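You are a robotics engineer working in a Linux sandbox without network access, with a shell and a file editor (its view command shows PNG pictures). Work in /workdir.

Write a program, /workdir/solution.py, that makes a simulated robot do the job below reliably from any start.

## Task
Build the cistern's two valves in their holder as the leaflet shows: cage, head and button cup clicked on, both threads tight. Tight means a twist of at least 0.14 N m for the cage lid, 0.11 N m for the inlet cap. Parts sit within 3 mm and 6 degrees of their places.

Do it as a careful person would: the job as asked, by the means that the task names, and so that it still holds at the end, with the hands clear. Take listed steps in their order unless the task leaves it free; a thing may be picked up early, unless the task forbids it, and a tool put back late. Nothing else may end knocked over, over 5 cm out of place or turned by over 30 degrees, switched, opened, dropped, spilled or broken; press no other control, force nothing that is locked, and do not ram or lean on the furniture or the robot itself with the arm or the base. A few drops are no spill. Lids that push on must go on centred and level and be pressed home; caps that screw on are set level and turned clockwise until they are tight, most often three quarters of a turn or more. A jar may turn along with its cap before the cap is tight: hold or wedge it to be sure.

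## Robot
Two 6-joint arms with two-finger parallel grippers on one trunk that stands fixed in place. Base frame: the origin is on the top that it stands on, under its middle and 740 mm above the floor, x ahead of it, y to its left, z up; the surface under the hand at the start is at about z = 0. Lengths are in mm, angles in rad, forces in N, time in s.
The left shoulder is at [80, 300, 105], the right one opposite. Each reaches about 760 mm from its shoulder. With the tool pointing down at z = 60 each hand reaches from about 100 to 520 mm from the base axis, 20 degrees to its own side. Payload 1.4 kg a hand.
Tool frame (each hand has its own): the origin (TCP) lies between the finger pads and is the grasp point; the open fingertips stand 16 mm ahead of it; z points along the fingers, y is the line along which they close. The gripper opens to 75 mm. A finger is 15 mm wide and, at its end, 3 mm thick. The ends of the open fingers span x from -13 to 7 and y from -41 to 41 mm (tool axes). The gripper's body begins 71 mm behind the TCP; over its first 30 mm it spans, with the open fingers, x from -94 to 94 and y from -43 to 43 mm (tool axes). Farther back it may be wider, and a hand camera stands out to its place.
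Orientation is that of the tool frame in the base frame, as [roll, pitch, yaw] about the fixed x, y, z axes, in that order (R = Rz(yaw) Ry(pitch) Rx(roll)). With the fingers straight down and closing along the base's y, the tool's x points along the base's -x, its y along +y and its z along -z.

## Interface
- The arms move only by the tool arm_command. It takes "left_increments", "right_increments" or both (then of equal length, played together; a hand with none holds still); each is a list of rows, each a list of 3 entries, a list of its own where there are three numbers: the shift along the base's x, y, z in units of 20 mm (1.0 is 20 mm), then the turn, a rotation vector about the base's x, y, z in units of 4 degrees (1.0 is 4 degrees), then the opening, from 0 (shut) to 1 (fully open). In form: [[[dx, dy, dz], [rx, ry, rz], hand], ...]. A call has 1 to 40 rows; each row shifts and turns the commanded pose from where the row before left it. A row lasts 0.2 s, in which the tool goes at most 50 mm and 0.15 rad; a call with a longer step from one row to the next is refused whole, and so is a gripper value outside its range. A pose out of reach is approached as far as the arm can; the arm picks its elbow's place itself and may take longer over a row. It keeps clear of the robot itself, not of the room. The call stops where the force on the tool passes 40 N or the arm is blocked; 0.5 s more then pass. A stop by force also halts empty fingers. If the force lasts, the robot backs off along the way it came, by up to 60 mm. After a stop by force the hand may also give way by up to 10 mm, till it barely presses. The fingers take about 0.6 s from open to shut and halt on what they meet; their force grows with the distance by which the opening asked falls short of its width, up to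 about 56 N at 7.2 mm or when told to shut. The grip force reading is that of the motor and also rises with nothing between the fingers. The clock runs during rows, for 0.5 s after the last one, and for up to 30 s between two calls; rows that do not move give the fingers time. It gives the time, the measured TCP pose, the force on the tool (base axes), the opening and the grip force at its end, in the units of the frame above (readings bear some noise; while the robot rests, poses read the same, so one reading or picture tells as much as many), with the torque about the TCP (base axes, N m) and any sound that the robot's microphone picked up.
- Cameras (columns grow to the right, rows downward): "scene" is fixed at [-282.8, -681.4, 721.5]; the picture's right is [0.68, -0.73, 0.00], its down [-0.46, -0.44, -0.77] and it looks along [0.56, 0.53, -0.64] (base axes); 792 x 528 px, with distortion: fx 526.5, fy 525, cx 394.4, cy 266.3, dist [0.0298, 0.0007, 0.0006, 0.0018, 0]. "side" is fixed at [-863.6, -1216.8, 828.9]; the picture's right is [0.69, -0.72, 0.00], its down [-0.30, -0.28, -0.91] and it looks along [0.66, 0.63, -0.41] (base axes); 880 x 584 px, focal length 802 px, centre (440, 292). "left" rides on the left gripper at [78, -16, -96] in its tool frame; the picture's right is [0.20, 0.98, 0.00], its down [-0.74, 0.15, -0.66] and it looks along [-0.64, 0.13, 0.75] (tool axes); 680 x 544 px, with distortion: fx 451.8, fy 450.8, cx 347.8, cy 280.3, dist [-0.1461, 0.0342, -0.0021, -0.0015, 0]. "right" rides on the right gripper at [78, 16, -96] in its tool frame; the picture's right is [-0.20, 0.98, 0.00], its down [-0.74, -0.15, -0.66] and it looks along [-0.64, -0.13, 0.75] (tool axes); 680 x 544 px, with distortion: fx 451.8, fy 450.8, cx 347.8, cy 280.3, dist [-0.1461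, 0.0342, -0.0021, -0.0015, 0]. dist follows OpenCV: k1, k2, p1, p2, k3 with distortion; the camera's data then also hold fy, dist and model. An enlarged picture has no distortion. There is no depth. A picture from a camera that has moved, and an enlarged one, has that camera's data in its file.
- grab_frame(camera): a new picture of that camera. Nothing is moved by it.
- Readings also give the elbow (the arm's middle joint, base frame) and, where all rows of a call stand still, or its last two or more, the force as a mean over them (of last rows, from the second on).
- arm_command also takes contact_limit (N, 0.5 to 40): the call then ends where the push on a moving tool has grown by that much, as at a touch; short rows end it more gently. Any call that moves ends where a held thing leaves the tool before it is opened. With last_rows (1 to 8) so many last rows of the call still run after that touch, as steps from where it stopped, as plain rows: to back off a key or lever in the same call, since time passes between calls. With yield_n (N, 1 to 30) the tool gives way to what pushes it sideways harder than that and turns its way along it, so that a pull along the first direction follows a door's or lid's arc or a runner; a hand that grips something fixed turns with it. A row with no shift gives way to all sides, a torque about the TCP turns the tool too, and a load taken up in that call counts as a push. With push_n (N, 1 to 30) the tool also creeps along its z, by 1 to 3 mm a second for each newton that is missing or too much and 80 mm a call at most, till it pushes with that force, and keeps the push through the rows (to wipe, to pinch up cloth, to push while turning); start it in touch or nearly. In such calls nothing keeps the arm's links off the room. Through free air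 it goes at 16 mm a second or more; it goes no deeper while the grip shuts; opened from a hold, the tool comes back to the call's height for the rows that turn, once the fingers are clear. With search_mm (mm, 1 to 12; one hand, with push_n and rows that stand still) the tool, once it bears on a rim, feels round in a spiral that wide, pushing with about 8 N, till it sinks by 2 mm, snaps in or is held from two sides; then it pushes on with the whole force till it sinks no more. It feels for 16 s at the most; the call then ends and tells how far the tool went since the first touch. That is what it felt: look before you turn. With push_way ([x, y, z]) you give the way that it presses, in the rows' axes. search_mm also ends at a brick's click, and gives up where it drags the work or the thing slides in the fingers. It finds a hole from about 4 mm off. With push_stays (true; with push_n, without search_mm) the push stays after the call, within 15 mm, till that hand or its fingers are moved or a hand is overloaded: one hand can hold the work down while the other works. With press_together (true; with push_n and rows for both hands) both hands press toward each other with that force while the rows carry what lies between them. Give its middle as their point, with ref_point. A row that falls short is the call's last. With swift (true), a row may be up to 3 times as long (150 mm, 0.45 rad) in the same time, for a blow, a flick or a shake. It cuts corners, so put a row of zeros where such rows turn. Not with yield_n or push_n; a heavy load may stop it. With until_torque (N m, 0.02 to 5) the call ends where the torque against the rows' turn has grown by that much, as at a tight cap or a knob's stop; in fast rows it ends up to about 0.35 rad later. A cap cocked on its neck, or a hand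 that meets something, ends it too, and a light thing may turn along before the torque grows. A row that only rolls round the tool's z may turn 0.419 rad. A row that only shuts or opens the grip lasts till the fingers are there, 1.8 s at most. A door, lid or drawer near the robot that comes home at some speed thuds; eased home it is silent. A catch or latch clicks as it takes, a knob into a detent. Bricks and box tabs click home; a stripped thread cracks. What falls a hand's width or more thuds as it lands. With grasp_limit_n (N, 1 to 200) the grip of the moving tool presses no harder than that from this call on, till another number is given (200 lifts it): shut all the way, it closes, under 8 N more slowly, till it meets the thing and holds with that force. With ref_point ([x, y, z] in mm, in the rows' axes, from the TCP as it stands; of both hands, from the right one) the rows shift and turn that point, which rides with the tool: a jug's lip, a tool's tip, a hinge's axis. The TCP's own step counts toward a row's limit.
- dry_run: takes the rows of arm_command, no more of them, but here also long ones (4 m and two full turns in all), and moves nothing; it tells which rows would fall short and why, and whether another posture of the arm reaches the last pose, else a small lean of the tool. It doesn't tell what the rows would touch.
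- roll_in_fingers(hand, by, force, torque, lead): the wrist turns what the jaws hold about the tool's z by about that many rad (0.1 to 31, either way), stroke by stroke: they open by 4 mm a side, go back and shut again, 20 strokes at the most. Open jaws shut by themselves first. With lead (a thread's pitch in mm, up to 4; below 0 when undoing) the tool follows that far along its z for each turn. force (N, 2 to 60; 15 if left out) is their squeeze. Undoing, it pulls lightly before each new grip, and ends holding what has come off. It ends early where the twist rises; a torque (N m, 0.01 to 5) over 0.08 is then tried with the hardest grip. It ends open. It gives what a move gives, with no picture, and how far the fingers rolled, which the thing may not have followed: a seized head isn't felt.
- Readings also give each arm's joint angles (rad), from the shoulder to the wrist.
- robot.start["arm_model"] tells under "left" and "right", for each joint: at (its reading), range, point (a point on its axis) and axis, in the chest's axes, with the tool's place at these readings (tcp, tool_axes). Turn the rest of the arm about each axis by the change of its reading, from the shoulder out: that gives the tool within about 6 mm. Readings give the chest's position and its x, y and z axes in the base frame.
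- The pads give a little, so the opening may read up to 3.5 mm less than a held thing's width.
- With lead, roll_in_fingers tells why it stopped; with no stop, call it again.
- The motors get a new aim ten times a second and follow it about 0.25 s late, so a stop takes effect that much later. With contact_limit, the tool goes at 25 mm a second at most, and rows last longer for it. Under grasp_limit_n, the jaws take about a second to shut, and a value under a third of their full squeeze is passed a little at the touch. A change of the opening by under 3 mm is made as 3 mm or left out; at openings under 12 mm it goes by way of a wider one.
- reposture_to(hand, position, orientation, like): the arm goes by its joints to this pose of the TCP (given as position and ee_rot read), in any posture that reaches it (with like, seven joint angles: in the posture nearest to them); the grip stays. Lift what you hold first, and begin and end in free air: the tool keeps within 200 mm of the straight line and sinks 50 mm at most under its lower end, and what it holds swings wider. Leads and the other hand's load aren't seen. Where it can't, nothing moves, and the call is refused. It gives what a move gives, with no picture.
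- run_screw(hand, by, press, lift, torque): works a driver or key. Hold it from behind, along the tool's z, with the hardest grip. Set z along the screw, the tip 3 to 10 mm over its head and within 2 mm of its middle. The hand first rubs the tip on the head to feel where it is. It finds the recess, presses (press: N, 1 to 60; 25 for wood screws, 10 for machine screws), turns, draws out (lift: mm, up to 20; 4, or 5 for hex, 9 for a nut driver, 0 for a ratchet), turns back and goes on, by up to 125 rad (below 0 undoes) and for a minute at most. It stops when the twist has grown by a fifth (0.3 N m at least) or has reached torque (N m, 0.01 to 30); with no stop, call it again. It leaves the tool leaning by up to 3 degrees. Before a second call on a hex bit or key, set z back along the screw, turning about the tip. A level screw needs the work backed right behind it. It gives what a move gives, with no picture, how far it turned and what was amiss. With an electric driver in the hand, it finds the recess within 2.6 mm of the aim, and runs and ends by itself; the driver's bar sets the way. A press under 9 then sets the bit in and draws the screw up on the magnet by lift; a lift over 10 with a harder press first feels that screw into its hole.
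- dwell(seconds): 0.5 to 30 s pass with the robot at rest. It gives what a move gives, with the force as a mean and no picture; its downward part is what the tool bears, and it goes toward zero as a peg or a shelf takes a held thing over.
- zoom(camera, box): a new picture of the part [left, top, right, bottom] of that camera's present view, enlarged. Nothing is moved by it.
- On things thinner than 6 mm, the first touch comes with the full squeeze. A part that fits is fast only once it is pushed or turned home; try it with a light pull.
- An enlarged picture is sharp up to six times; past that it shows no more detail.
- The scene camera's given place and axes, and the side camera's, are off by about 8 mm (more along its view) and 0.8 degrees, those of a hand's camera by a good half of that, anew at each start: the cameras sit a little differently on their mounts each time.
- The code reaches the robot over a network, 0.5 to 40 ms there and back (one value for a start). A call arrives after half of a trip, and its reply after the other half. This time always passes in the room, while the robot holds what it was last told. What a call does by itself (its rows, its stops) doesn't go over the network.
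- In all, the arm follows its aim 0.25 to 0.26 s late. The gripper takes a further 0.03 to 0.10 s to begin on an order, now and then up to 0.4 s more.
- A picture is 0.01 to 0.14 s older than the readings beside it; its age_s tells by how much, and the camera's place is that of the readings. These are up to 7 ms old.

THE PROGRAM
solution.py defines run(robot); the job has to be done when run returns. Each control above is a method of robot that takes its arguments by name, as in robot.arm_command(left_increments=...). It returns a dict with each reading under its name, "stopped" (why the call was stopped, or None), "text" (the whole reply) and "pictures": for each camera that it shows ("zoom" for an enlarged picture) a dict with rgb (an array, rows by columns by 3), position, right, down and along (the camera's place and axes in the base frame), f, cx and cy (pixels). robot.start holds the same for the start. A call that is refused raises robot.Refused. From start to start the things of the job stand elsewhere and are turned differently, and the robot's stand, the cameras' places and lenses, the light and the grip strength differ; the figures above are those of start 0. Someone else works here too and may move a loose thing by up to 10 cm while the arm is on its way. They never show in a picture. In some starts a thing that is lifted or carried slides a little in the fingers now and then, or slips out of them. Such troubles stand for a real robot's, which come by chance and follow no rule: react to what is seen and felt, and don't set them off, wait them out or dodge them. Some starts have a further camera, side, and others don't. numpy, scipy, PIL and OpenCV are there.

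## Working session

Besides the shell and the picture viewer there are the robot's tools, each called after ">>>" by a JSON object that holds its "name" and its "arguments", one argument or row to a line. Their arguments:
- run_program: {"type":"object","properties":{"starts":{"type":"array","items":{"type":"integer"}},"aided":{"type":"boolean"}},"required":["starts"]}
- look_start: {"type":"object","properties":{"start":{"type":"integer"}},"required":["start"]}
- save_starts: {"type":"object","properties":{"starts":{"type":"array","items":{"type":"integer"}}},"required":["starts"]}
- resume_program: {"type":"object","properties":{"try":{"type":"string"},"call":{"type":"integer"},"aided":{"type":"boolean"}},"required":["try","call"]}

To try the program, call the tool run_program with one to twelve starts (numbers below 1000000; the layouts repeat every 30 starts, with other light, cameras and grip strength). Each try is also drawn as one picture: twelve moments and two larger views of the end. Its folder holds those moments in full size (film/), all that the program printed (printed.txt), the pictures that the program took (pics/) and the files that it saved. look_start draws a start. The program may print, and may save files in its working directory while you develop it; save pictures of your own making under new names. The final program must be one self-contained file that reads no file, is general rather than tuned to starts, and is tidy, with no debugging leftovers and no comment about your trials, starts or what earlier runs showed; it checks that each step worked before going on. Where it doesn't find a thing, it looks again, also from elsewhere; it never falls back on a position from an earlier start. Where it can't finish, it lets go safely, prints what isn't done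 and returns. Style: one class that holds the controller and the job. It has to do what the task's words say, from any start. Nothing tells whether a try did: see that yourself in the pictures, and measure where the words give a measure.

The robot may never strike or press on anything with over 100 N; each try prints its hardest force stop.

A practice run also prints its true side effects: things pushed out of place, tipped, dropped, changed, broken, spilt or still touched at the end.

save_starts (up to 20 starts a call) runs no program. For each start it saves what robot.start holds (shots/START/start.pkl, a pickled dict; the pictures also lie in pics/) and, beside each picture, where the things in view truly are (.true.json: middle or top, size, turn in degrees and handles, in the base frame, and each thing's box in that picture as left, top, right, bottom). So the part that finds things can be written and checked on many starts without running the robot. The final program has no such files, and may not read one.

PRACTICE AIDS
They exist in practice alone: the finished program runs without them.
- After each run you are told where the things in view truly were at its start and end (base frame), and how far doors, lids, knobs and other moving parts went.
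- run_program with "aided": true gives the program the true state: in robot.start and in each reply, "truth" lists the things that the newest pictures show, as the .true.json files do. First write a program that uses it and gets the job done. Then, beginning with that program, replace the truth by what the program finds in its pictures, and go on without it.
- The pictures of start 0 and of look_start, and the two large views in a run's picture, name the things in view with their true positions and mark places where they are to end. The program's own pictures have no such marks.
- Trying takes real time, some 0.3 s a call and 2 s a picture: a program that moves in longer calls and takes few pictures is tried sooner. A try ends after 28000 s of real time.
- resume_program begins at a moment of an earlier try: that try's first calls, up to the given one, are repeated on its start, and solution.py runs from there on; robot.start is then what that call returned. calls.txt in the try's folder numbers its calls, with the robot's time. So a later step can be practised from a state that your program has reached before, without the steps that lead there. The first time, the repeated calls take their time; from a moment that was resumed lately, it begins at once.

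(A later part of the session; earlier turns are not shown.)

```bash
cd /workdir; sed -n 1,330p src/5_see.py
```

```text
    # ------------------------------------------------------------ seeing

    def take_view(self, hand, around=None):
        """A new picture of that hand's camera, placed by the arm's present calibration. With 'around', it is the
        enlarged surroundings of that point as a watching hand sees them."""
        if around is None:
            picture = self.call('grab_frame', camera=hand)['pictures'][hand]
        else:
            picture = self.call('zoom', camera=hand, box=self.zoom_box(hand, around))['pictures']['zoom']
        view = make_view(picture, np.median(self.tables[hand][:25], 0))
        self.tables[hand].append(view.table)
        q = joints(hand, view.pose @ self.stated_mount[hand])
        view.shot = self.watching[hand] or SimpleNamespace(hand=hand, q=q, play=self.play[hand], index=None)
        mask = finger_mask(view, self.mount[hand], self.width(hand))
        (x0, y0), (x1, y1) = project(view, apply(self.mount[hand], [(6, -30, -56), (6, 30, -56)]))
        rows, columns = np.ogrid[:mask.shape[0], :mask.shape[1]]
        mask[rows > y0 + (columns - x0) * (y1 - y0) / (x1 - x0)] = 1
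        view.fingers = cv2.dilate(mask, np.ones((int(view.f / 50),) * 2, np.uint8)) > 0
        other = other_hand(hand)
        middles, table, frames = self.spheres(other, self.posture(other), self.width(other))
        view.arm = np.c_[apply(self.tool(other) @ inverse(frames[-1]), middles), table[:, 3]]
        self.place_view(view)
        return view

    def zoom_box(self, hand, point):
        lens = self.robot.start['pictures'][hand]
        x, y, z = apply(self.mount[hand] @ inverse(self.tool(hand)), point)
        squared = (x * x + y * y) / (z * z)
        scale = lens['f'] / z * (1 + lens['dist'][0] * squared + lens['dist'][1] * squared ** 2)
        size = np.array(lens['rgb'].shape[1::-1])
        half = size / 2 * np.clip(.28 * lens['f'] / z, 1 / 6, .9)
        middle = np.clip(np.array([x, y]) * scale + (lens['cx'], lens['cy']), half, size - half)
        return [int(edge) for edge in np.r_[middle - half, middle + half]]

    def place_view(self, view):
        shot = view.shot
        view.tool = changed(true_pose(shot.hand, shot.q, self.errors[shot.hand]), shot.play)
        view.pose = view.tool @ inverse(self.mount[shot.hand])

    def add_thing(self, name, pose, sigma):
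        """Notes a thing at a new place; sigma tells how far it may be from there (about its middle)."""
        thing = SimpleNamespace(name=name, pose=pose, prior=pose, sigma=np.array(sigma, float), index=len(self.things),
                                hits=0, misses=0, quality=0)
        self.things.append(thing)
        return thing

    def note(self, view, thing, relative, offset, spread):
        """Keeps a measurement of a thing's pose in the camera's frame; offset and spread are about its middle."""
        if view.shot.index is None:
            view.shot.index = len(self.shots)
            self.shots.append(view.shot)
        self.sightings.append((view.shot.index, thing.index, relative @ shift(shape(thing.name).middle), offset,
                               np.linalg.inv(np.linalg.cholesky(spread))))

    def add_sighting(self, view, thing, fit):
        model = shape(thing.name)
        carry = adjoint(shift(model.middle))
        spread = np.linalg.inv(carry.T @ fit.information @ carry * .5 + np.diag([1e-2] * 3 + [1e-6] * 3))
        floor = np.diag([(.15 / max(model.radius, model.height / 2)) ** 2] * 3 + [.15 ** 2] * 3)
        sight = inverse(fit.relative)[:3, 3] - model.middle
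        size = .15 if thing.name in self.known else 1 if thing.name in SOFT else .3
        floor[3:, 3:] += np.outer(sight, sight) * (size / model.radius) ** 2
        self.note(view, thing, fit.relative, spread @ carry.T @ fit.pull * .5, spread + floor)
        thing.hits, thing.misses, thing.quality = thing.hits + 1, 0, max(thing.quality, quality(fit))

    def adjust(self, view):
        """Brings the arms' errors and the things' poses into best agreement with all sightings so far."""
        shot, thing, seen, offset, whiten = (np.array(column) for column in zip(*self.sightings))
        side = np.array([HANDS.index(s.hand) for s in self.shots])
        q, count, size = np.array([s.q for s in self.shots]), len(shot), len(ARM_ERRORS)
        middles = shift([shape(t.name).middle for t in self.things])
        period = np.array([shape(t.name).period for t in self.things])[thing]
        priors = np.array([t.prior for t in self.things])
        axes = adjoint(heading(priors))
        mounts = inverse(np.array([self.mount[hand] for hand in HANDS]))[side[shot]]
        sigma = np.r_[ARM_ERRORS, ARM_ERRORS, np.ravel([t.sigma for t in self.things]), np.tile(PLAY, len(q))]

        def spread_over(values, columns, total):
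            return sparse.bsr_matrix((values, columns, np.arange(count + 1)), (6 * count, total * values.shape[2]))

        for _ in range(4):
            tools = np.zeros((size + 1, len(q), 4, 4))
            for i, hand in enumerate(HANDS):
                tools[:, side == i] = true_pose(hand, q[side == i], self.errors[hand] + VARIED[:, None])
            by_error = np.moveaxis(change(tools[:1], tools[1:]), 0, -1) / (ARM_ERRORS * .01)
            play = np.array([s.play for s in self.shots])
            poses = np.array([t.pose for t in self.things]) @ middles
            tool = changed(tools[0], play)[shot]
            back = inverse(tool @ mounts @ seen)
            d = back @ poses[thing]
            spin = np.where(period, wrap(np.arctan2(d[:, 1, 0], d[:, 0, 0]), period + 1e-9), offset[:, 2])
            residual = (whiten @ (np.c_[-d[:, 1, 2], d[:, 0, 2], spin, d[:, :3, 3]] - offset)[..., None])[..., 0]
            weight = 1 / np.sqrt(1 + (residual ** 2).sum(1) / 20)
            by_thing, by_tool = (whiten * weight[:, None, None] @ adjoint(back @ shift(p[:, :3, 3]))
                                 for p in (poses[thing], tool))
            jacobian = sparse.hstack([spread_over(-by_tool @ by_error[shot], side[shot], 2),
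                                      spread_over(by_thing @ axes[thing], thing, len(self.things)),
                                      spread_over(-by_tool, shot, len(q))]).tocsr() @ sparse.diags(sigma)
            moved = change(priors @ middles, poses)[:, None] @ axes
            state = np.r_[self.errors['left'], self.errors['right'], moved.ravel(), play.ravel()] / sigma
            self.certainty = (jacobian.T @ jacobian + sparse.identity(len(sigma))).tocsc()
            step = sigma * spsolve(self.certainty, -jacobian.T @ (residual * weight[:, None]).ravel() - state)
            for i, hand in enumerate(HANDS):
                self.errors[hand] = self.errors[hand] + step[i * size:(i + 1) * size]
            step = step[2 * size:].reshape(-1, 6)
            poses = changed(poses, (axes @ step[:len(poses), :, None])[..., 0])
            for t, pose in zip(self.things, poses @ inverse(middles)):
                t.pose = pose if shape(t.name).period else unspun(pose, t.prior)
            for s, e in zip(self.shots, step[len(poses):]):
                s.play = s.play + e
            if norm(step[:, 3:]).max() < .6:
                break
        self.play[view.shot.hand] = view.shot.play
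        self.place_view(view)

    def obstacles(self):
        """The things that can hide others."""
        things = list(self.known.values())
        if self.held:
            things.append(SimpleNamespace(name=self.held.name, pose=self.held_pose()))
        if self.leaflet:
            things.append(SimpleNamespace(name='leaflet', pose=self.known['holder'].pose @ self.leaflet.place
                                          @ turn('y', LEAFLET_LEAN)))
        return things

    def doubt(self, view):
        """How far off, in mm, any thing may appear in that picture."""
        if view.shot.index is not None:
            return 4
        return 5 + 30 / (1 + sum(s.hand == view.shot.hand for s in self.shots)) ** 1.5

    def doubt_about(self, view, things):
        """How far off each of these things may appear, by how well the sightings so far tie it to that arm."""
        hand, size = view.shot.hand, len(ARM_ERRORS)
        back = inverse(true_pose(hand, view.shot.q, self.errors[hand] + VARIED))
        slopes = np.zeros((self.certainty.shape[0], len(things), 3))
        for i, thing in enumerate(things):
            if thing.hits:
                seen = apply(back, apply(thing.pose, shape(thing.name).middle))
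                arm, own = HANDS.index(hand) * size, 2 * size + 6 * thing.index + 3
                slopes[arm:arm + size, i] = (seen[1:] - seen[0]) / .01
                slopes[own:own + 3, i] = ((back[0] @ heading(thing.prior))[:3, :3] * thing.sigma[3:]).T
        variance = slopes * spsolve(self.certainty, slopes.reshape(len(slopes), -1)).reshape(slopes.shape)
        return np.clip(2.5 * np.sqrt(variance.sum((0, 2))), self.doubt(view), 40)

    def fit_near(self, view, name, pose, doubt, loose=False):
        tilt = .2 if loose else .015 + doubt / 800
        sigma = (tilt, tilt, .2 if loose or shape(name).period else tilt, doubt, doubt, 8 if loose else doubt / 2)
        return fit_shape(view, name, pose, shift(apply(pose, shape(name).middle)), sigma, self.obstacles())

    def fit_afresh(self, view, name, pose, doubt, loose):
        """Fits a thing whose pose is only roughly known."""
        fit = self.fit_near(view, name, pose, doubt, loose)
        if fit and loose and .25 < quality(fit) < .8:
            pivots = shift(0, 0, np.array([.23, .5, .9]) * shape(name).height)[:, None]
            tilts = twist(np.mgrid[-.3:.31:.03, -.3:.31:.03].reshape(2, -1).T @ np.eye(2, 6))
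            poses = (fit.pose @ pivots @ tilts @ inverse(pivots)).reshape(-1, 4, 4)
            score = rank_poses(view, name, poses, matching(view, name))
            for _ in range(3):
                start = poses[score.argmax()]
                score[norm(poses[:, :3, 2] - start[:3, 2]) < .12] = 0
                fit = max(fit, self.fit_near(view, name, start, doubt, loose) or fit, key=quality)
            fit = best_fit(lambda start: self.fit_near(view, name, start, doubt, loose), view, fit.pose, (),
                           (-12, -6, 6, 12))
        if fit and name in PEGS and quality(fit) > .4:
            fit = best_spin(lambda start: self.fit_near(view, name, start, 5, loose), fit)
        return fit

    def track(self, view, thing, doubt):
        """Fits a known thing where it is expected."""
        name, pose, model = thing.name, thing.pose, shape(thing.name)
        if not thing.hits and name not in self.built:
            doubt = 16
        points = apply(inverse(view.pose) @ pose, model.edges[::9, :3])
        within = pixels_at(view.fingers.view(np.uint8), project(view, points), 2) < 2
        if not (within & (points[:, 2] > 60) & (points[:, 2] < 1.3 * view.f)).any():
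            return None
        if doubt > 6:
            steps = np.mgrid[-doubt:doubt + .1:2, -doubt:doubt + .1:2].reshape(2, -1).T
            poses = shift(steps @ view.pose[:3, :2].T) @ pose
            score = rank_poses(view, name, poses, matching(view, name))
            pose = poses[(score - .003 * norm(steps)).argmax()]
        fit, loose = self.fit_near(view, name, pose, doubt), may_lean(name, pose)
        if fit and name not in self.built and (not thing.hits or loose and quality(fit) < SURE):
            fit = max(fit, self.fit_afresh(view, name, pose, max(doubt, 8), loose) or fit, key=quality)
        return fit

    def follow(self, view):
        """Measures the known things anew; gives the fits, good or bad, by name. The wider a thing has to be sought,
        the better it must match; those that do then narrow the search for the others."""
        fits, waiting = {}, list(self.known.values())
        while waiting:
            count, unsure = len(self.sightings), []
            for thing, doubt in zip(waiting, self.doubt_about(view, waiting)):
                fits[thing.name] = fit = self.track(view, thing, doubt)
                if fit and quality(fit) >= (TRACKED if doubt < 6 else FOUND if thing.name in PARTS else SURE):
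                    if quality(fit) > FOUND and doubt < 6 and norm(fit.pose[:3, 2] - thing.pose[:3, 2]) > .08:
                        thing = self.known[thing.name] = self.add_thing(thing.name, fit.pose, LOOSE)
                    self.add_sighting(view, thing, fit)
                elif fit and doubt >= 6:
                    unsure.append(thing)
            if len(self.sightings) == count:
                break
            self.adjust(view)
            waiting = unsure
        return {name: fit for name, fit in fits.items() if fit}

    def tell_ends(self, view, fit):
        """From afar the ends of the lying cage look alike; this turns it round if a close view speaks for that."""
        pose = self.known[fit.name].pose
        turned = [self.fit_near(view, fit.name, pose @ shift(0, 0, top) @ turn('y', np.pi), 6)
                  for _, top, _ in drums(fit.name)]
        best = max(filter(None, [fit, *turned]), key=lambda f: f.support)
        if best.rim > .7 and best.support > fit.support + .04 * len(fit.uv):
            self.known[fit.name] = self.add_thing(fit.name, best.pose, LOOSE)

    def forget(self, name, mistrust=False):
        """A thing is no longer where it was; the place is still kept off until it is found again. If what was seen
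        there is mistrusted, only a sure sighting will bring it back."""
        self.last_seen[name] = self.known.pop(name)
        self.decoys += [self.last_seen[name]] * mistrust
        self.suspect(self.last_seen[name].pose[:3, 3], 150, 4)

    def missing(self):
        return [name for name in ('holder', *BLOCKS, *PARTS)
                if name not in self.known and not (self.held and self.held.name == name)]

    def observe(self, hand):
        """Takes a picture, measures the known things in it anew and searches it for the missing ones."""
        view = self.take_view(hand)
        view.fits = self.follow(view)
        for name, fit in view.fits.items():
            loose = name not in ('holder', *self.built)
            if loose and fit.share > .7 and quality(fit) < DOUBTED and view.shot.index is not None:
                self.known[name].misses += 1 + (fit.filled < .15)
                if self.known[name].misses > 1:
                    self.forget(name)
        if not self.held:
            for group in (['holder'], BLOCKS, PARTS):
                if group is not BLOCKS or 'holder' in self.known:       # an end of the holder looks like a block
                    self.search(view, [name for name in self.missing() if name in group])
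        return view

    def proposals(self, view, name, match, state, level):
        """The poses, resting on a level face, that best explain the matching pixels."""
        model, rest = shape(name), shift(0, 0, level) @ rests(name)[state]
        tilted = abs(rest[2, 2]) < .99
        big = model.colour == 'wood' or tilted and model.height > 60
        pixels = np.mgrid[0:match.shape[1]:8 if big else 4, 0:match.shape[0]:8 if big else 4].reshape(2, -1).T
        size = int(min(model.radius, 12 if big else 30) * 2.5)
        pixels = pixels[cv2.blur(np.nan_to_num(match), (size, size))[pixels[:, 1], pixels[:, 0]] > (.4 if big else .1)]
        rays = np.c_[(pixels - view.centre) / view.f, np.ones(len(pixels))] @ view.pose[:3, :3].T
        depth = (apply(rest, model.middle)[2] - view.pose[2, 3]) / np.minimum(rays[:, 2], -1e-6)
        spots = (view.pose[:3, 3] + rays * depth[:, None])[(depth > 80) & (depth < 600)] * (1, 1, 0)
        spots = spots[self.on_table(spots, min(model.radius, 28))]
        spots = spots[self.level_at(spots) == level]
        cells = np.rint(spots / (12 if name == 'holder' else 5 if big else 2))
        spots = spots[np.unique(cells @ (1e4, 1, 0), return_index=True)[1]]
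        angles = np.radians(np.arange(-70, 71, 5) if name == 'holder' else np.arange(0, 90, 10) if name in BLOCKS
                            else np.arange(0, 360, 7.5 if big else 20) if tilted else [0])
        spots = spots[::len(spots) * len(angles) // 30000 + 1]
        poses = (shift(spots)[:, None] @ (turn('z', angles) @ rest)).reshape(-1, 4, 4)
        score = rank_poses(view, name, poses, match) if len(poses) else np.zeros(1)
        for _ in range(6 if name == 'holder' else 3):
            if score.max() < .3:
                break
            pose = poses[score.argmax()]
            middle = apply(pose, model.middle)
            same_way = poses[:, :3, 2] @ pose[:3, 2] > 0
            score[(norm(apply(poses, model.middle) - middle) < min(model.radius, 30)) & same_way] = 0
            if big:
                x, y, angle = np.mgrid[-8:8.1:2, -8:8.1:2, -.08:.081:.02].reshape(3, -1)
                nearby = shift(middle) @ shift(x, y, 0) @ turn('z', angle) @ shift(-middle) @ pose
                pose = nearby[rank_poses(view, name, nearby, match).argmax()]
            yield pose

    def level_at(self, spots):
        """The height of the face that a thing would rest on at each spot: the table's, the holder's or a block's."""
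        level = np.zeros(len(spots))
        for thing in (self.known[name] for name in ('holder', *BLOCKS) if name in self.known):
            box, = shape(thing.name).boxes
            over = (abs(apply(inverse(thing.pose), spots) - box[:3])[:, :2] < box[3:5]).all(1)
            level[over] = shape(thing.name).height
        return level

    def on_table(self, spots, radius=0):
        """Which spots lie where the job's things of that radius can be."""
        ok = (spots[:, 0] > -20) & (spots[:, 0] < 900) & (abs(spots[:, 1]) < 850)
        if 'holder' in self.known:
            spots = apply(inverse(self.known['holder'].pose), spots)
            ok &= (abs(spots[:, 1]) < 620) & (spots[:, 0] > -480) & (spots[:, 0] < 385)
        if self.leaflet:
            x, y, _ = apply(inverse(self.leaflet.place), spots).T
            ok &= (x < 5 - .8 * radius) | (abs(y) > LEAFLET_WIDTH / 2)
        return ok

    def search(self, view, names):
        """Looks for things whose place is not known and notes those that match well."""
        unknown = view.fingers.astype(np.uint8)
        for thing in self.known.values():
            points = apply(inverse(view.pose) @ thing.pose, shape(thing.name).edges[::5, :3])
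            if points[:, 2].min() > 30 and (thing.name in PARTS or set(names) & set(BLOCKS)):
                cv2.fillConvexPoly(unknown, np.int32(cv2.convexHull(np.float32(project(view, points)))), 1)
        fits = []
        for name in names:
            match = colour_map(view, shape(name).colour) * (1 - unknown)
            if name != 'holder':            # floor, wall and furniture are broader than any part
                small = cv2.resize(np.uint8(match > .5), None, fx=.25, fy=.25, interpolation=cv2.INTER_NEAREST)
                broad = cv2.morphologyEx(small, cv2.MORPH_OPEN, np.ones((45, 45), np.uint8), borderValue=0)
                match *= 1 - cv2.resize(broad, match.shape[::-1], interpolation=cv2.INTER_NEAREST)
            if match.sum() < 150:
                continue
            match = np.where(unknown, np.float32('nan'), match)
            astray = name in self.astray
            states = [state for state in rests(name)
                      if astray or state == 'upright' or state != 'upside down' and shape(name).height > 100]
            for state, level in product(states, (0, HOLDER_TOP, BLOCK_TOP) if astray else (0,)):
                for pose in self.proposals(view, name, match, state, level):
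                    fit = self.fit_afresh(view, name, pose, self.doubt(view), may_lean(name, pose))
                    if not fit or quality(fit) < TRACKED:
                        continue
                    fit.state, fit.level, middle = state, level, apply(fit.pose, shape(name).middle)
                    strict = (name == 'holder' or shape(name).height > 100 and not astray
                              or shape(name).colour == 'chrome' and state != 'upright' and fit.free < .7
                              or any(d.name == name and norm((d.pose - fit.pose)[:3, 3]) < 30 for d in self.decoys))
                    needed = SURE if strict else FOUND
                    if quality(fit) * min(1, .3 + fit.share) >= needed and (fit.free > .25 or level):
                        fits.append(fit)
                    elif not any(hint.name == name and norm(hint.spot - middle) < 50 for hint in self.hints):
                        self.hints.append(SimpleNamespace(name=name, spot=middle, worth=quality(fit)))
```

```bash
cd /workdir; sed -n 330,604p src/5_see.py
```

```text
                        self.hints.append(SimpleNamespace(name=name, spot=middle, worth=quality(fit)))
        taken = []
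        for fit in sorted(fits, key=lambda f: -quality(f) - .001 * shape(f.name).height):
            hull = cv2.convexHull(np.float32(fit.uv))
            if fit.name in self.known or any(cv2.intersectConvexConvex(hull, other)[0] > .6 * cv2.contourArea(hull)
                                             for other in taken):
                continue
            taken.append(hull)
            self.known[fit.name] = thing = self.add_thing(fit.name, fit.pose, LOOSE)
            self.last_seen.pop(fit.name, None)
            self.hints = [hint for hint in self.hints if hint.name != fit.name]
            x, y, _ = apply(fit.pose, shape(fit.name).middle)
            rest = unspun(shift(x, y, fit.level) @ heading(fit.pose) @ rests(fit.name)[fit.state], fit.pose)
            if norm(change(rest, fit.pose)[:3]) < .16:
                thing.prior = rest
                thing.sigma = LYING if abs(rest[2, 2]) < .99 else ON_PEG if fit.name in PEGS else STANDING
            self.add_sighting(view, thing, fit)
        if taken:
            self.adjust(view)

    def seen_bare(self, points):
        """For points on the table: has a picture of the survey shown the bare table there?"""
        bare = np.zeros(len(points), bool)
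        for glimpse in self.glimpses:
            self.place_view(glimpse)
            near = apply(inverse(glimpse.pose), points)
            bare |= pixels_at(glimpse.bare, project(glimpse, near), False) & (near[:, 2] > 30) & (norm(near) < 650)
        return bare

    def find_leaflet(self):
        """Places the leaflet behind the holder by the outline that its foot leaves on the bare table."""
        cells = np.mgrid[40:340:4, -400:400:4, 0:1].reshape(3, -1).T
        bare = self.seen_bare(apply(self.known['holder'].pose, cells)).reshape(75, 200)
        x, y, angle = np.mgrid[112:225:4, -108:109:6, -.21:.211:.03].reshape(3, -1)
        places, score = shift(x, y, 0) @ turn('z', angle), 0
        for inward, weight in ((-7, 1), (7, -2)):
            half = LEAFLET_WIDTH / 2 - inward
            foot = [(inward, y, 0) for y in np.linspace(-half, half, 22)]
            foot += [(x, side * half, 0) for x in (12, 22, 32, 42) for side in (-1, 1)]
            i, j = np.moveaxis(np.rint((apply(places, foot)[..., :2] - (40, -400)) / 4).astype(int), -1, 0)
            score = score + weight * bare[np.clip(i, 0, 74), j].mean(1)
        likely = places[score > score.max() - .05]
        if score.max() > .5 and np.ptp(likely[:, 0, 3]) < 17 and np.ptp(likely[:, 1, 3]) < 25:
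            self.leaflet = SimpleNamespace(place=shift(likely[:, :3, 3].mean(0)) @ turn('z', likely[:, 1, 0].mean()))

    def grip_frame(self):
        """The frame at the pads that IN_HAND refers to, in the tool's frame."""
        frame, axis = shift(pad_point(self.held.name)), unit(self.held.grip[:3, 2] * (1, 0, 1))
        frame[:3, :3] = np.c_[np.cross((0, 1, 0), axis), (0, 1, 0), axis]
        return frame

    def fit_in_hand(self, view, frame, squash):
        """Fits the held part. If that goes badly it may have slid in the fingers; the farther from where it was taken,
        the better the fit has to be for that to be believed."""
        held, pose = self.held, view.tool @ self.held.grip
        taken, mirrors = unspun(view.tool @ held.taken, pose), shape(held.name).colour == 'chrome'

        def fit_from(start):
            return fit_shape(view, held.name, start, frame, IN_HAND, self.obstacles(), squash=squash)

        def merit(fit):
            slip = change(frame, unspun(fit.pose, taken) @ inverse(taken) @ frame)
            return quality(fit) - min(norm(slip * (15, 15, 15, 1, 1, 1)) * (.012 if mirrors else .006), .17)

        fit = fit_from(pose)
        if fit and merit(fit) >= FOUND:
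            return fit
        a, x, z = np.mgrid[-1.5:1.51:.05, -9:9.1:3, -24:24.1:3].reshape(3, -1)
        starts = frame @ twist(np.c_[0 * a, a, 0 * a, x, 0 * a, z]) @ inverse(frame) @ pose
        score = rank_poses(view, held.name, starts, matching(view, held.name)) - .1 * abs(a)
        near = twist([(0, a, 0, x, 0, z) for a in (-.15, 0, .15) for x in (-4, 4) for z in (-7, 0, 7)])
        starts = [taken, *starts[np.argsort(-score)[:6]], *frame @ near @ inverse(frame) @ pose]
        slid = max(filter(None, map(fit_from, starts)), key=merit, default=None)
        if slid and merit(slid) > max(TRACKED - .03, merit(fit) + .06 if fit else 0):
            fit, held.grip = slid, inverse(view.tool) @ slid.pose
        return fit

    def fit_from_aside(self, view, pose, squash):
        """Fits the held part in the other hand's picture, which shows best if it has slid along its axis, and how its
        peg is turned."""
        name = self.held.name

        def fit_from(start):
            sigma = (.04, .04, .15, 3, 3, 3)
            return fit_shape(view, name, start, shift(start[:3, 3]), sigma, self.obstacles(), 4, squash)

        fit = best_fit(fit_from, view, pose, (3.5,))
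        if fit and quality(fit) < FOUND + .05:
            slid = best_fit(fit_from, view, pose, (), np.arange(-24.5, 25, 7))
            fit = slid if slid and quality(slid) > max(FOUND, quality(fit) + .12) else fit
        peg = np.vstack(rectangle(*[PEGS.get(name, 0)] * 2, 2, trim=-1))[:, :3]
        if fit and name in PEGS and hidden(view, apply(fit.pose, peg), self.obstacles()).mean() < .65:
            return best_spin(fit_from, fit)
        return fit

    def note_held(self, view, pose):
        """Notes the held part at a pose, with the play that it has in the fingers."""
        thing = self.add_thing(self.held.name, pose, (1, 1, 1, 100, 100, 100))
        carry = adjoint(inverse(pose @ shift(shape(thing.name).middle)) @ view.tool @ self.grip_frame())
        self.note(view, thing, inverse(view.pose) @ pose, np.zeros(6), carry * np.square(IN_HAND) @ carry.T)
        return thing

    def measure_held(self, watch=None):
        """Measures the held part in the fingers and against the things around it; the other hand's camera helps
        where it watches that point."""
        held, other = self.held, other_hand(self.held.hand)
        view = self.observe(held.hand)
        frame = view.tool @ self.grip_frame()
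        narrowed = min(1, (self.width(held.hand) + .5) / held.width) if held.name in SOFT else 1
        squash = view.tool @ np.diag([1, narrowed, 1, 1]) @ inverse(view.tool)

        view.fits[held.name] = fit = self.fit_in_hand(view, frame, squash)
        thing = self.note_held(view, view.tool @ held.grip)
        if fit and quality(fit) >= TRACKED:
            self.add_sighting(view, thing, fit)
        self.adjust(view)
        held.grip = inverse(view.tool) @ thing.pose
        if watch is not None and self.watching[other]:
            side = self.watch(other, watch)
            side.fits[held.name] = fit = self.fit_from_aside(side, thing.pose, squash)
            if fit and quality(fit) >= TRACKED:
                slid = (inverse(thing.pose) @ fit.pose)[2, 3]
                if abs(slid) > 5 or held.name in PEGS and abs(change(thing.pose, fit.pose)[:3] @ fit.pose[:3, 2]) > .12:
                    pose = unspun(thing.pose, fit.pose) @ shift(0, 0, slid * (abs(slid) > 5))
                    thing, held.taken = self.note_held(view, pose), inverse(view.tool) @ pose
                self.add_sighting(side, thing, fit)
                self.adjust(side)
            self.play[held.hand] = view.shot.play
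            self.place_view(view)
            held.grip = inverse(view.tool) @ thing.pose
        return thing

    # ------------------------------------------------------------ looking around

    def viewpoints_among(self, hand, q):
        """Those postures in which the camera looks down on the table, its poses there and the hand's lowest point."""
        inward = -np.sign(ARM_BASE[hand][1]) * q[:, 0]
        q = q[(joint_margin(q) > .13) & (inward > -1.9) & (inward < 1.3) & (abs(q[:, 1]) < 1.25) & (q[:, 2] > .65)]
        tools = true_pose(hand, q, self.errors[hand])
        cameras = tools @ inverse(self.mount[hand])
        low = apply(tools, [(0, 0, 15), (95, 0, -96), (-100, -50, -70), (-100, 50, -70)])[..., 2].min(1)
        keep = (low > 70) & (cameras[:, 2, 3] < 500) & (cameras[:, 2, 2] < -.25) & (cameras[:, 0, 3] > 30)
        return SimpleNamespace(q=q[keep], cameras=cameras[keep], low=low[keep])

    def viewpoints_for(self, hand, spot):
        """Viewpoints that have the spot well above the fingertips in the picture, and a few others."""
        least, most = (0, .1, 230, 0, -.3, .22), (7, 1.4, 560, 7, .3, .38)
        azimuth, dip, far, roll, x, y = self.rng.uniform(least, most, (30000, 6)).T
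        cameras = (shift(spot) @ turn('z', azimuth) @ turn('y', np.pi / 2 + dip) @ shift(0, 0, -far) @ turn('z', roll)
                   @ turn('y', x) @ turn('x', -y))
        q = true_joints(hand, cameras @ self.mount[hand], self.errors[hand])
        return self.viewpoints_among(hand, np.r_[q, self.viewpoints[hand].q[:500]])

    def take_post(self, hand, q, cost, keep_off=(), on_the_way=(), suits=lambda q: True):
        """Goes to the posture of the lowest cost that suits and has room and a free path."""
        room, tried = self.room(hand, keep_off), 0
        order = np.argsort(cost)[:np.isfinite(cost).sum()]
        for first in range(0, len(order), 200):
            some = q[order[first:first + 200]]
            for goal in islice(filter(suits, some[self.gap(hand, some, np.full(len(some), 4), room) > 22]), 2):
                try:
                    return self.travel(hand, goal, 4, on_the_way)
                except Setback:
                    tried += 1
                    if tried > 4:
                        raise
        raise Setback('there is no free place to look from')

    def suspect(self, spot, radius, weight):
        """Makes the table around a spot more worth a look, and all the rest of it a little."""
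        self.unseen += weight * (.01 + np.exp(-(norm((CELLS - spot)[:, :2]) / radius) ** 2))

    def worth(self):
        """How much a look at each of the table's cells may bring."""
        weight = self.unseen * self.on_table(CELLS)
        if 'holder' not in self.known:
            return weight * (.2 + (abs(CELLS[:, 0] - 400) < 120) * (abs(CELLS[:, 1]) < 500))
        x, y, _ = apply(inverse(self.known['holder'].pose), CELLS).T
        weight *= .1 + (abs(y) < 470) * (x > -350) * (x < 190)
        taken = pack([s for thing in self.known.values() for s in solids_of(thing.name, thing.pose)] + STAND)
        weight *= sphere_gaps(CELLS, 0, taken, table=False) > 5
        return weight if self.leaflet else weight + .3 * (abs(x - 150) < 60) * (abs(y) < 300)

    def survey(self, needed, views):
        """Looks over the table, with a closer look at what seems to be a missing thing, until the needed ones are
        found. Meanwhile the hands stay higher than any part that is still missing."""
        for _ in range(views):
            missing, pools = self.missing(), self.viewpoints
            if self.leaflet and not set(needed) & set(missing):
                return
            weight = self.worth()
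            hint = max((h for h in self.hints if h.name in needed and h.worth), key=lambda h: h.worth, default=None)
            if hint and self.leaflet and len(missing) < 5:
                hint.worth = 0
                weight += 20 * np.exp(-(norm((CELLS - hint.spot)[:, :2]) / 60) ** 2)
                pools = {hand: self.viewpoints_for(hand, hint.spot) for hand in HANDS}
            height = max(shape(name).height for name in ['holder', *missing]) + 2
            cells = np.argsort(-weight * self.rng.uniform(.3, 1, len(weight)))[:700]
            costs = {hand: -self.gain(hand, pools[hand], height + 22, CELLS[cells], weight[cells]) for hand in HANDS}
            hand = min(HANDS, key=lambda h: np.sort(costs[h])[3] * (1 + self.rng.uniform(0, .2)))
            slab = [solid(shift(500, 0, 0), 370, 1000, 0, height)]
            above = self.gap(hand, self.posture(hand)[None], [self.width(hand)], pack(slab))[0] > 0
            self.take_post(hand, pools[hand].q, costs[hand], slab, slab * int(above))
            view = self.observe(hand)
            shown = np.where(hidden(view, CELLS, self.obstacles()), .2, .85)
            self.unseen *= 1 - coverage(view.pose[None], CELLS)[0] * shown
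            if not self.leaflet:
                bare = (cv2.blur(colour_map(view, 'table') * (abs(view.light) < .7), (5, 5)) > .7) & ~view.fingers
                self.glimpses.append(SimpleNamespace(shot=view.shot, f=view.f, centre=view.centre, bare=bare))
                if 'holder' in self.known:
                    self.find_leaflet()

    def gain(self, hand, pool, height, cells, weight):
        """How much of the weighted cells a sample of the viewpoints above that height shows, for the way there."""
        gain = np.full(len(pool.q), -np.inf)
        some = self.rng.permutation(np.flatnonzero(pool.low > height))[:1500]
        shown = coverage(pool.cameras[some], cells)
        best = np.argsort(-shown @ weight)[:300]
        some, shown = some[best], shown[best]
        i, j = np.nonzero(shown)
        eyes = pool.cameras[some[i], :3, 3]
        for thing in self.obstacles():
            if thing.name not in PARTS:
                back = inverse(thing.pose)
                shown[i, j] *= ~blocks_rays(thing.name, apply(back, cells[j]), apply(back, eyes), -8)
        gain[some] = shown @ weight / (1 + travel_distance(pool.q[some], self.posture(hand)) / 3000)
        return gain

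    def make_way(self, hand, tools, spot, radius=25, square=False):
        """Has the other hand wait clear of this one at those tool poses, where it sees a circle around the spot past
        this hand at the first of them, and from another side than this hand's camera. A square peg's spin
        shows only when it is seen across a corner."""
        idle, postures = other_hand(hand), true_joints(hand, np.array(tools), self.errors[hand])
        keep_off = [s for q in postures for s in self.arm_solids(hand, q)]
        pool = self.viewpoints_for(idle, spot)
        cameras = np.r_[pool.cameras, [self.tool(idle) @ inverse(self.mount[idle])]]
        x, y, z = apply(inverse(cameras), spot).T
        sight, far = unit(cameras[:, :3, 3] - spot), norm(cameras[:, :3, 3] - spot)
        cost = 20 * (np.maximum(abs(x / z) - .45, 0) + np.maximum(abs(y / z + .3) - .15, 0)) + 100 * (z < 0)
        cost += 8 * (sight[:, 2] - .45) ** 2 + np.maximum(abs(far - 320) - 70, 0) / 80
        cost += 1.5 * (sight @ unit(apply(tools[0] @ inverse(self.mount[hand]), (0, 0, 0)) - spot)) ** 2
        cost += np.maximum(norm(cameras[:, :2, 3] - ARM_BASE[idle][:2]) - 250, 0) / 200
        if square:
            cost += 20 * np.maximum(abs(unit(sight @ self.known['holder'].pose[:3, :2])).max(1) - .9, 0)
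        cost[:-1] += np.maximum(240 - pool.low, 0) / 100 + self.rng.uniform(0, self.boldness, len(pool.q))
        cost[:-1] += travel_distance(pool.q, self.posture(idle)) / 1500
        some = np.r_[np.argsort(cost[:-1])[:1500:2], -1]
        middles, table, _ = self.spheres(hand, postures, np.full(len(postures), self.width(hand)), self.load(hand))
        stacks = [np.c_[apply(self.known[name].pose, part_spheres(name)[:, :3]), part_spheres(name)[:, 3]]
                  for name in self.built if norm(self.known[name].pose[:2, 3] - spot[:2]) > 60]
        shade = behind_spheres(cameras[some, :3, 3], spot + circle(radius, 0)[::int(radius / 2) + 1, :3],
                               np.vstack([np.c_[middles[0], table[:, 3]][table[:, 4] + abs(table[:, 5]) > 1], *stacks]))
        cost += 8
        cost[some] += 8 * (shade.mean(1) - 1)

        def leaves_room(q):
            return sphere_gaps(middles, table[:, 3], pack(self.arm_solids(idle, q)), table=False).min() > 12

        if self.watching[idle] and leaves_room(self.posture(idle)) and cost[-1] < np.sort(cost)[10] + 1.3:
            return
        try:
            self.take_post(idle, pool.q, cost[:-1], keep_off, suits=leaves_room)
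        except Setback:             # if it cannot watch, it must at least be out of the way
            q = self.rng.uniform(JOINT_MIN + .15, JOINT_MAX - .15, (12000, 6))
            q = q[(forward(idle, q)[:, :3, 3] > (-100, -800, 200)).all(1)]
            return self.take_post(idle, q, travel_distance(q, self.posture(idle)), keep_off, suits=leaves_room)
        self.send(idle, [self.aim[idle]] * 2)
        self.watching[idle] = self.observe(idle).shot

    def watch(self, hand, spot=None):
        """Measures the known things in a new picture; a watching hand can enlarge a spot."""
        view = self.take_view(hand, spot)
        view.fits = self.follow(view)
        return view
```

```bash
cd /workdir; cp -r src src_057; grep -n "def grasps" -A48 src/3_more.py; cat dev/build.py; cat dev/ed.py; cat dev/sm.sh; cat dev/smoke.py
```

```text
197:def grasps(name):
198-    """The kinds of hold on a part: the tool's poses in its frame for all spins about its axis, the width between the
199-    fingers and a cost. The cage can also be pinched by the wall at its foot, which reaches farther."""
200-    tilts = [*range(-150, 1, 15), 15, 25, 35, 44, 50, 56, 65, *range(75, 151, 15)]
201-    holds = [(height, tilt, name in GASKETS, .3 * rank)
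202-             for rank, height in enumerate(STEPS[name].holds) for tilt in tilts]
203-    holds += [(4, tilt, True, 0) for tilt in (-165, -150, 150, 165, 180) if name == 'valve cage']
204-    kinds, own, hand = [], pack(solids_of(name, np.eye(4))), hand_spheres('left')
205-    for height, tilt, by_wall, cost in holds:
206-        (radius, thickness), tilt = wall_at(name, height), np.radians(tilt)
207-        ahead = np.clip(5 - 11 * tilt, 0, 5) * (name in GASKETS)        # or a finger's slanted back would not fit in
208-        for aside in (-radius, radius) if by_wall else (0,):
209-            tools = turn('z', SPINS) @ shift(0, aside, height) @ leaning(0, tilt) @ shift((ahead, 0, 0) - pad_point(name))
210-            width = thickness if by_wall else 2 * radius + thickness
211-            shut = apply(shift(0, 0, -.7) @ tools[0], hand[:, :3] + hand[:, 5:] * (0, width + 5, 0))
212-            if by_wall or sphere_gaps(shut, hand[:, 3], own, table=False).min() > 0:     # else they meet a wider part
213-                kinds.append((tools, [width], cost + .6 * (abs(tilt) - .25) ** 2 + .8 * (tilt < 0)))
214-    return SimpleNamespace(**dict(zip(('tools', 'width', 'cost'), map(np.array, zip(*kinds)))))
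215-
216-
import glob,sys,re
src=''.join(open(f).read() for f in sorted(glob.glob('/workdir/src/[0-9]*.py')))
open('/workdir/dev/sol.py','w').write(src)
final=''.join(l for l in src.splitlines(True) if not re.match(r'\s*self\.(trace|checkpoint)\(',l))
open('/workdir/dev/final.py','w').write(final)
if len(sys.argv)>1: final=src+'\n\n'+open('/workdir/dev/harness.py').read()+'\n'+open(sys.argv[1]).read()
open('/workdir/solution.py','w').write(final)
def sub(p,*pairs):
    p='/workdir/src/'+__import__('glob').glob(p+'*.py',root_dir='/workdir/src')[0]; s=open(p).read()
    for a,b in zip(pairs[::2],pairs[1::2]):
        assert s.count(a)==1,(p,a,s.count(a)); s=s.replace(a,b)
    open(p,'w').write(s)
def method(p,name,text):
    "replaces a whole method/function"
    import re
    p='/workdir/src/'+__import__('glob').glob(p+'*.py',root_dir='/workdir/src')[0]; s=open(p).read()
    m=re.search(r'^( *)def %s\(.*?(?=^\1(?:def |# ---|@|class )|^[^ \n]|\Z)'%name,s,re.S|re.M); assert m,name
    old=m.group(0); tail=old[len(old.rstrip('\n')):]
    open(p,'w').write(s[:m.start()]+(text.strip('\n')+tail if text else '')+s[m.end():])
#!/bin/bash
# sm.sh RUN: short summary of all starts of a run
for d in /workdir/runs/$1*; do echo "== $(basename $d): $(grep CHECKPOINT $d/out.txt | grep -v thread | awk '{printf "%s:%s ", $1, $(NF-2)}')"; grep -E "SETBACK|Error|Setback|TEXT|NOT DONE" $d/out.txt | grep -v "heard: snap" | cut -c1-${2:-150} | head -${3:-12}; grep -o "MISSING.*leaflet" $d/out.txt | grep -v '\[\]'; done
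import sys,pickle,time; sys.path.insert(0,'/workdir')
from solution import *
class R:
    class Refused(Exception): pass
    def __init__(s,n): s.start=pickle.load(open('/workdir/shots/%d/start.pkl'%n,'rb'))
    def grab_frame(s,camera): return dict(pictures=s.start['pictures'],text='',stopped=None)
    def arm_command(s,**k): return dict(text='',stopped=None)
    def dry_run(s,**k): return dict(text='',stopped=None)
for n in (1,2):
    b=ValveBuilder(R(n))
    b.leave_start()
    try: b.survey(b.missing(),3)
    except Setback as e: print(e)
    print(list(b.known))
    print(pad_point('large gasket'),pad_point('valve seat'),len(grasps('valve cage').tools))
```

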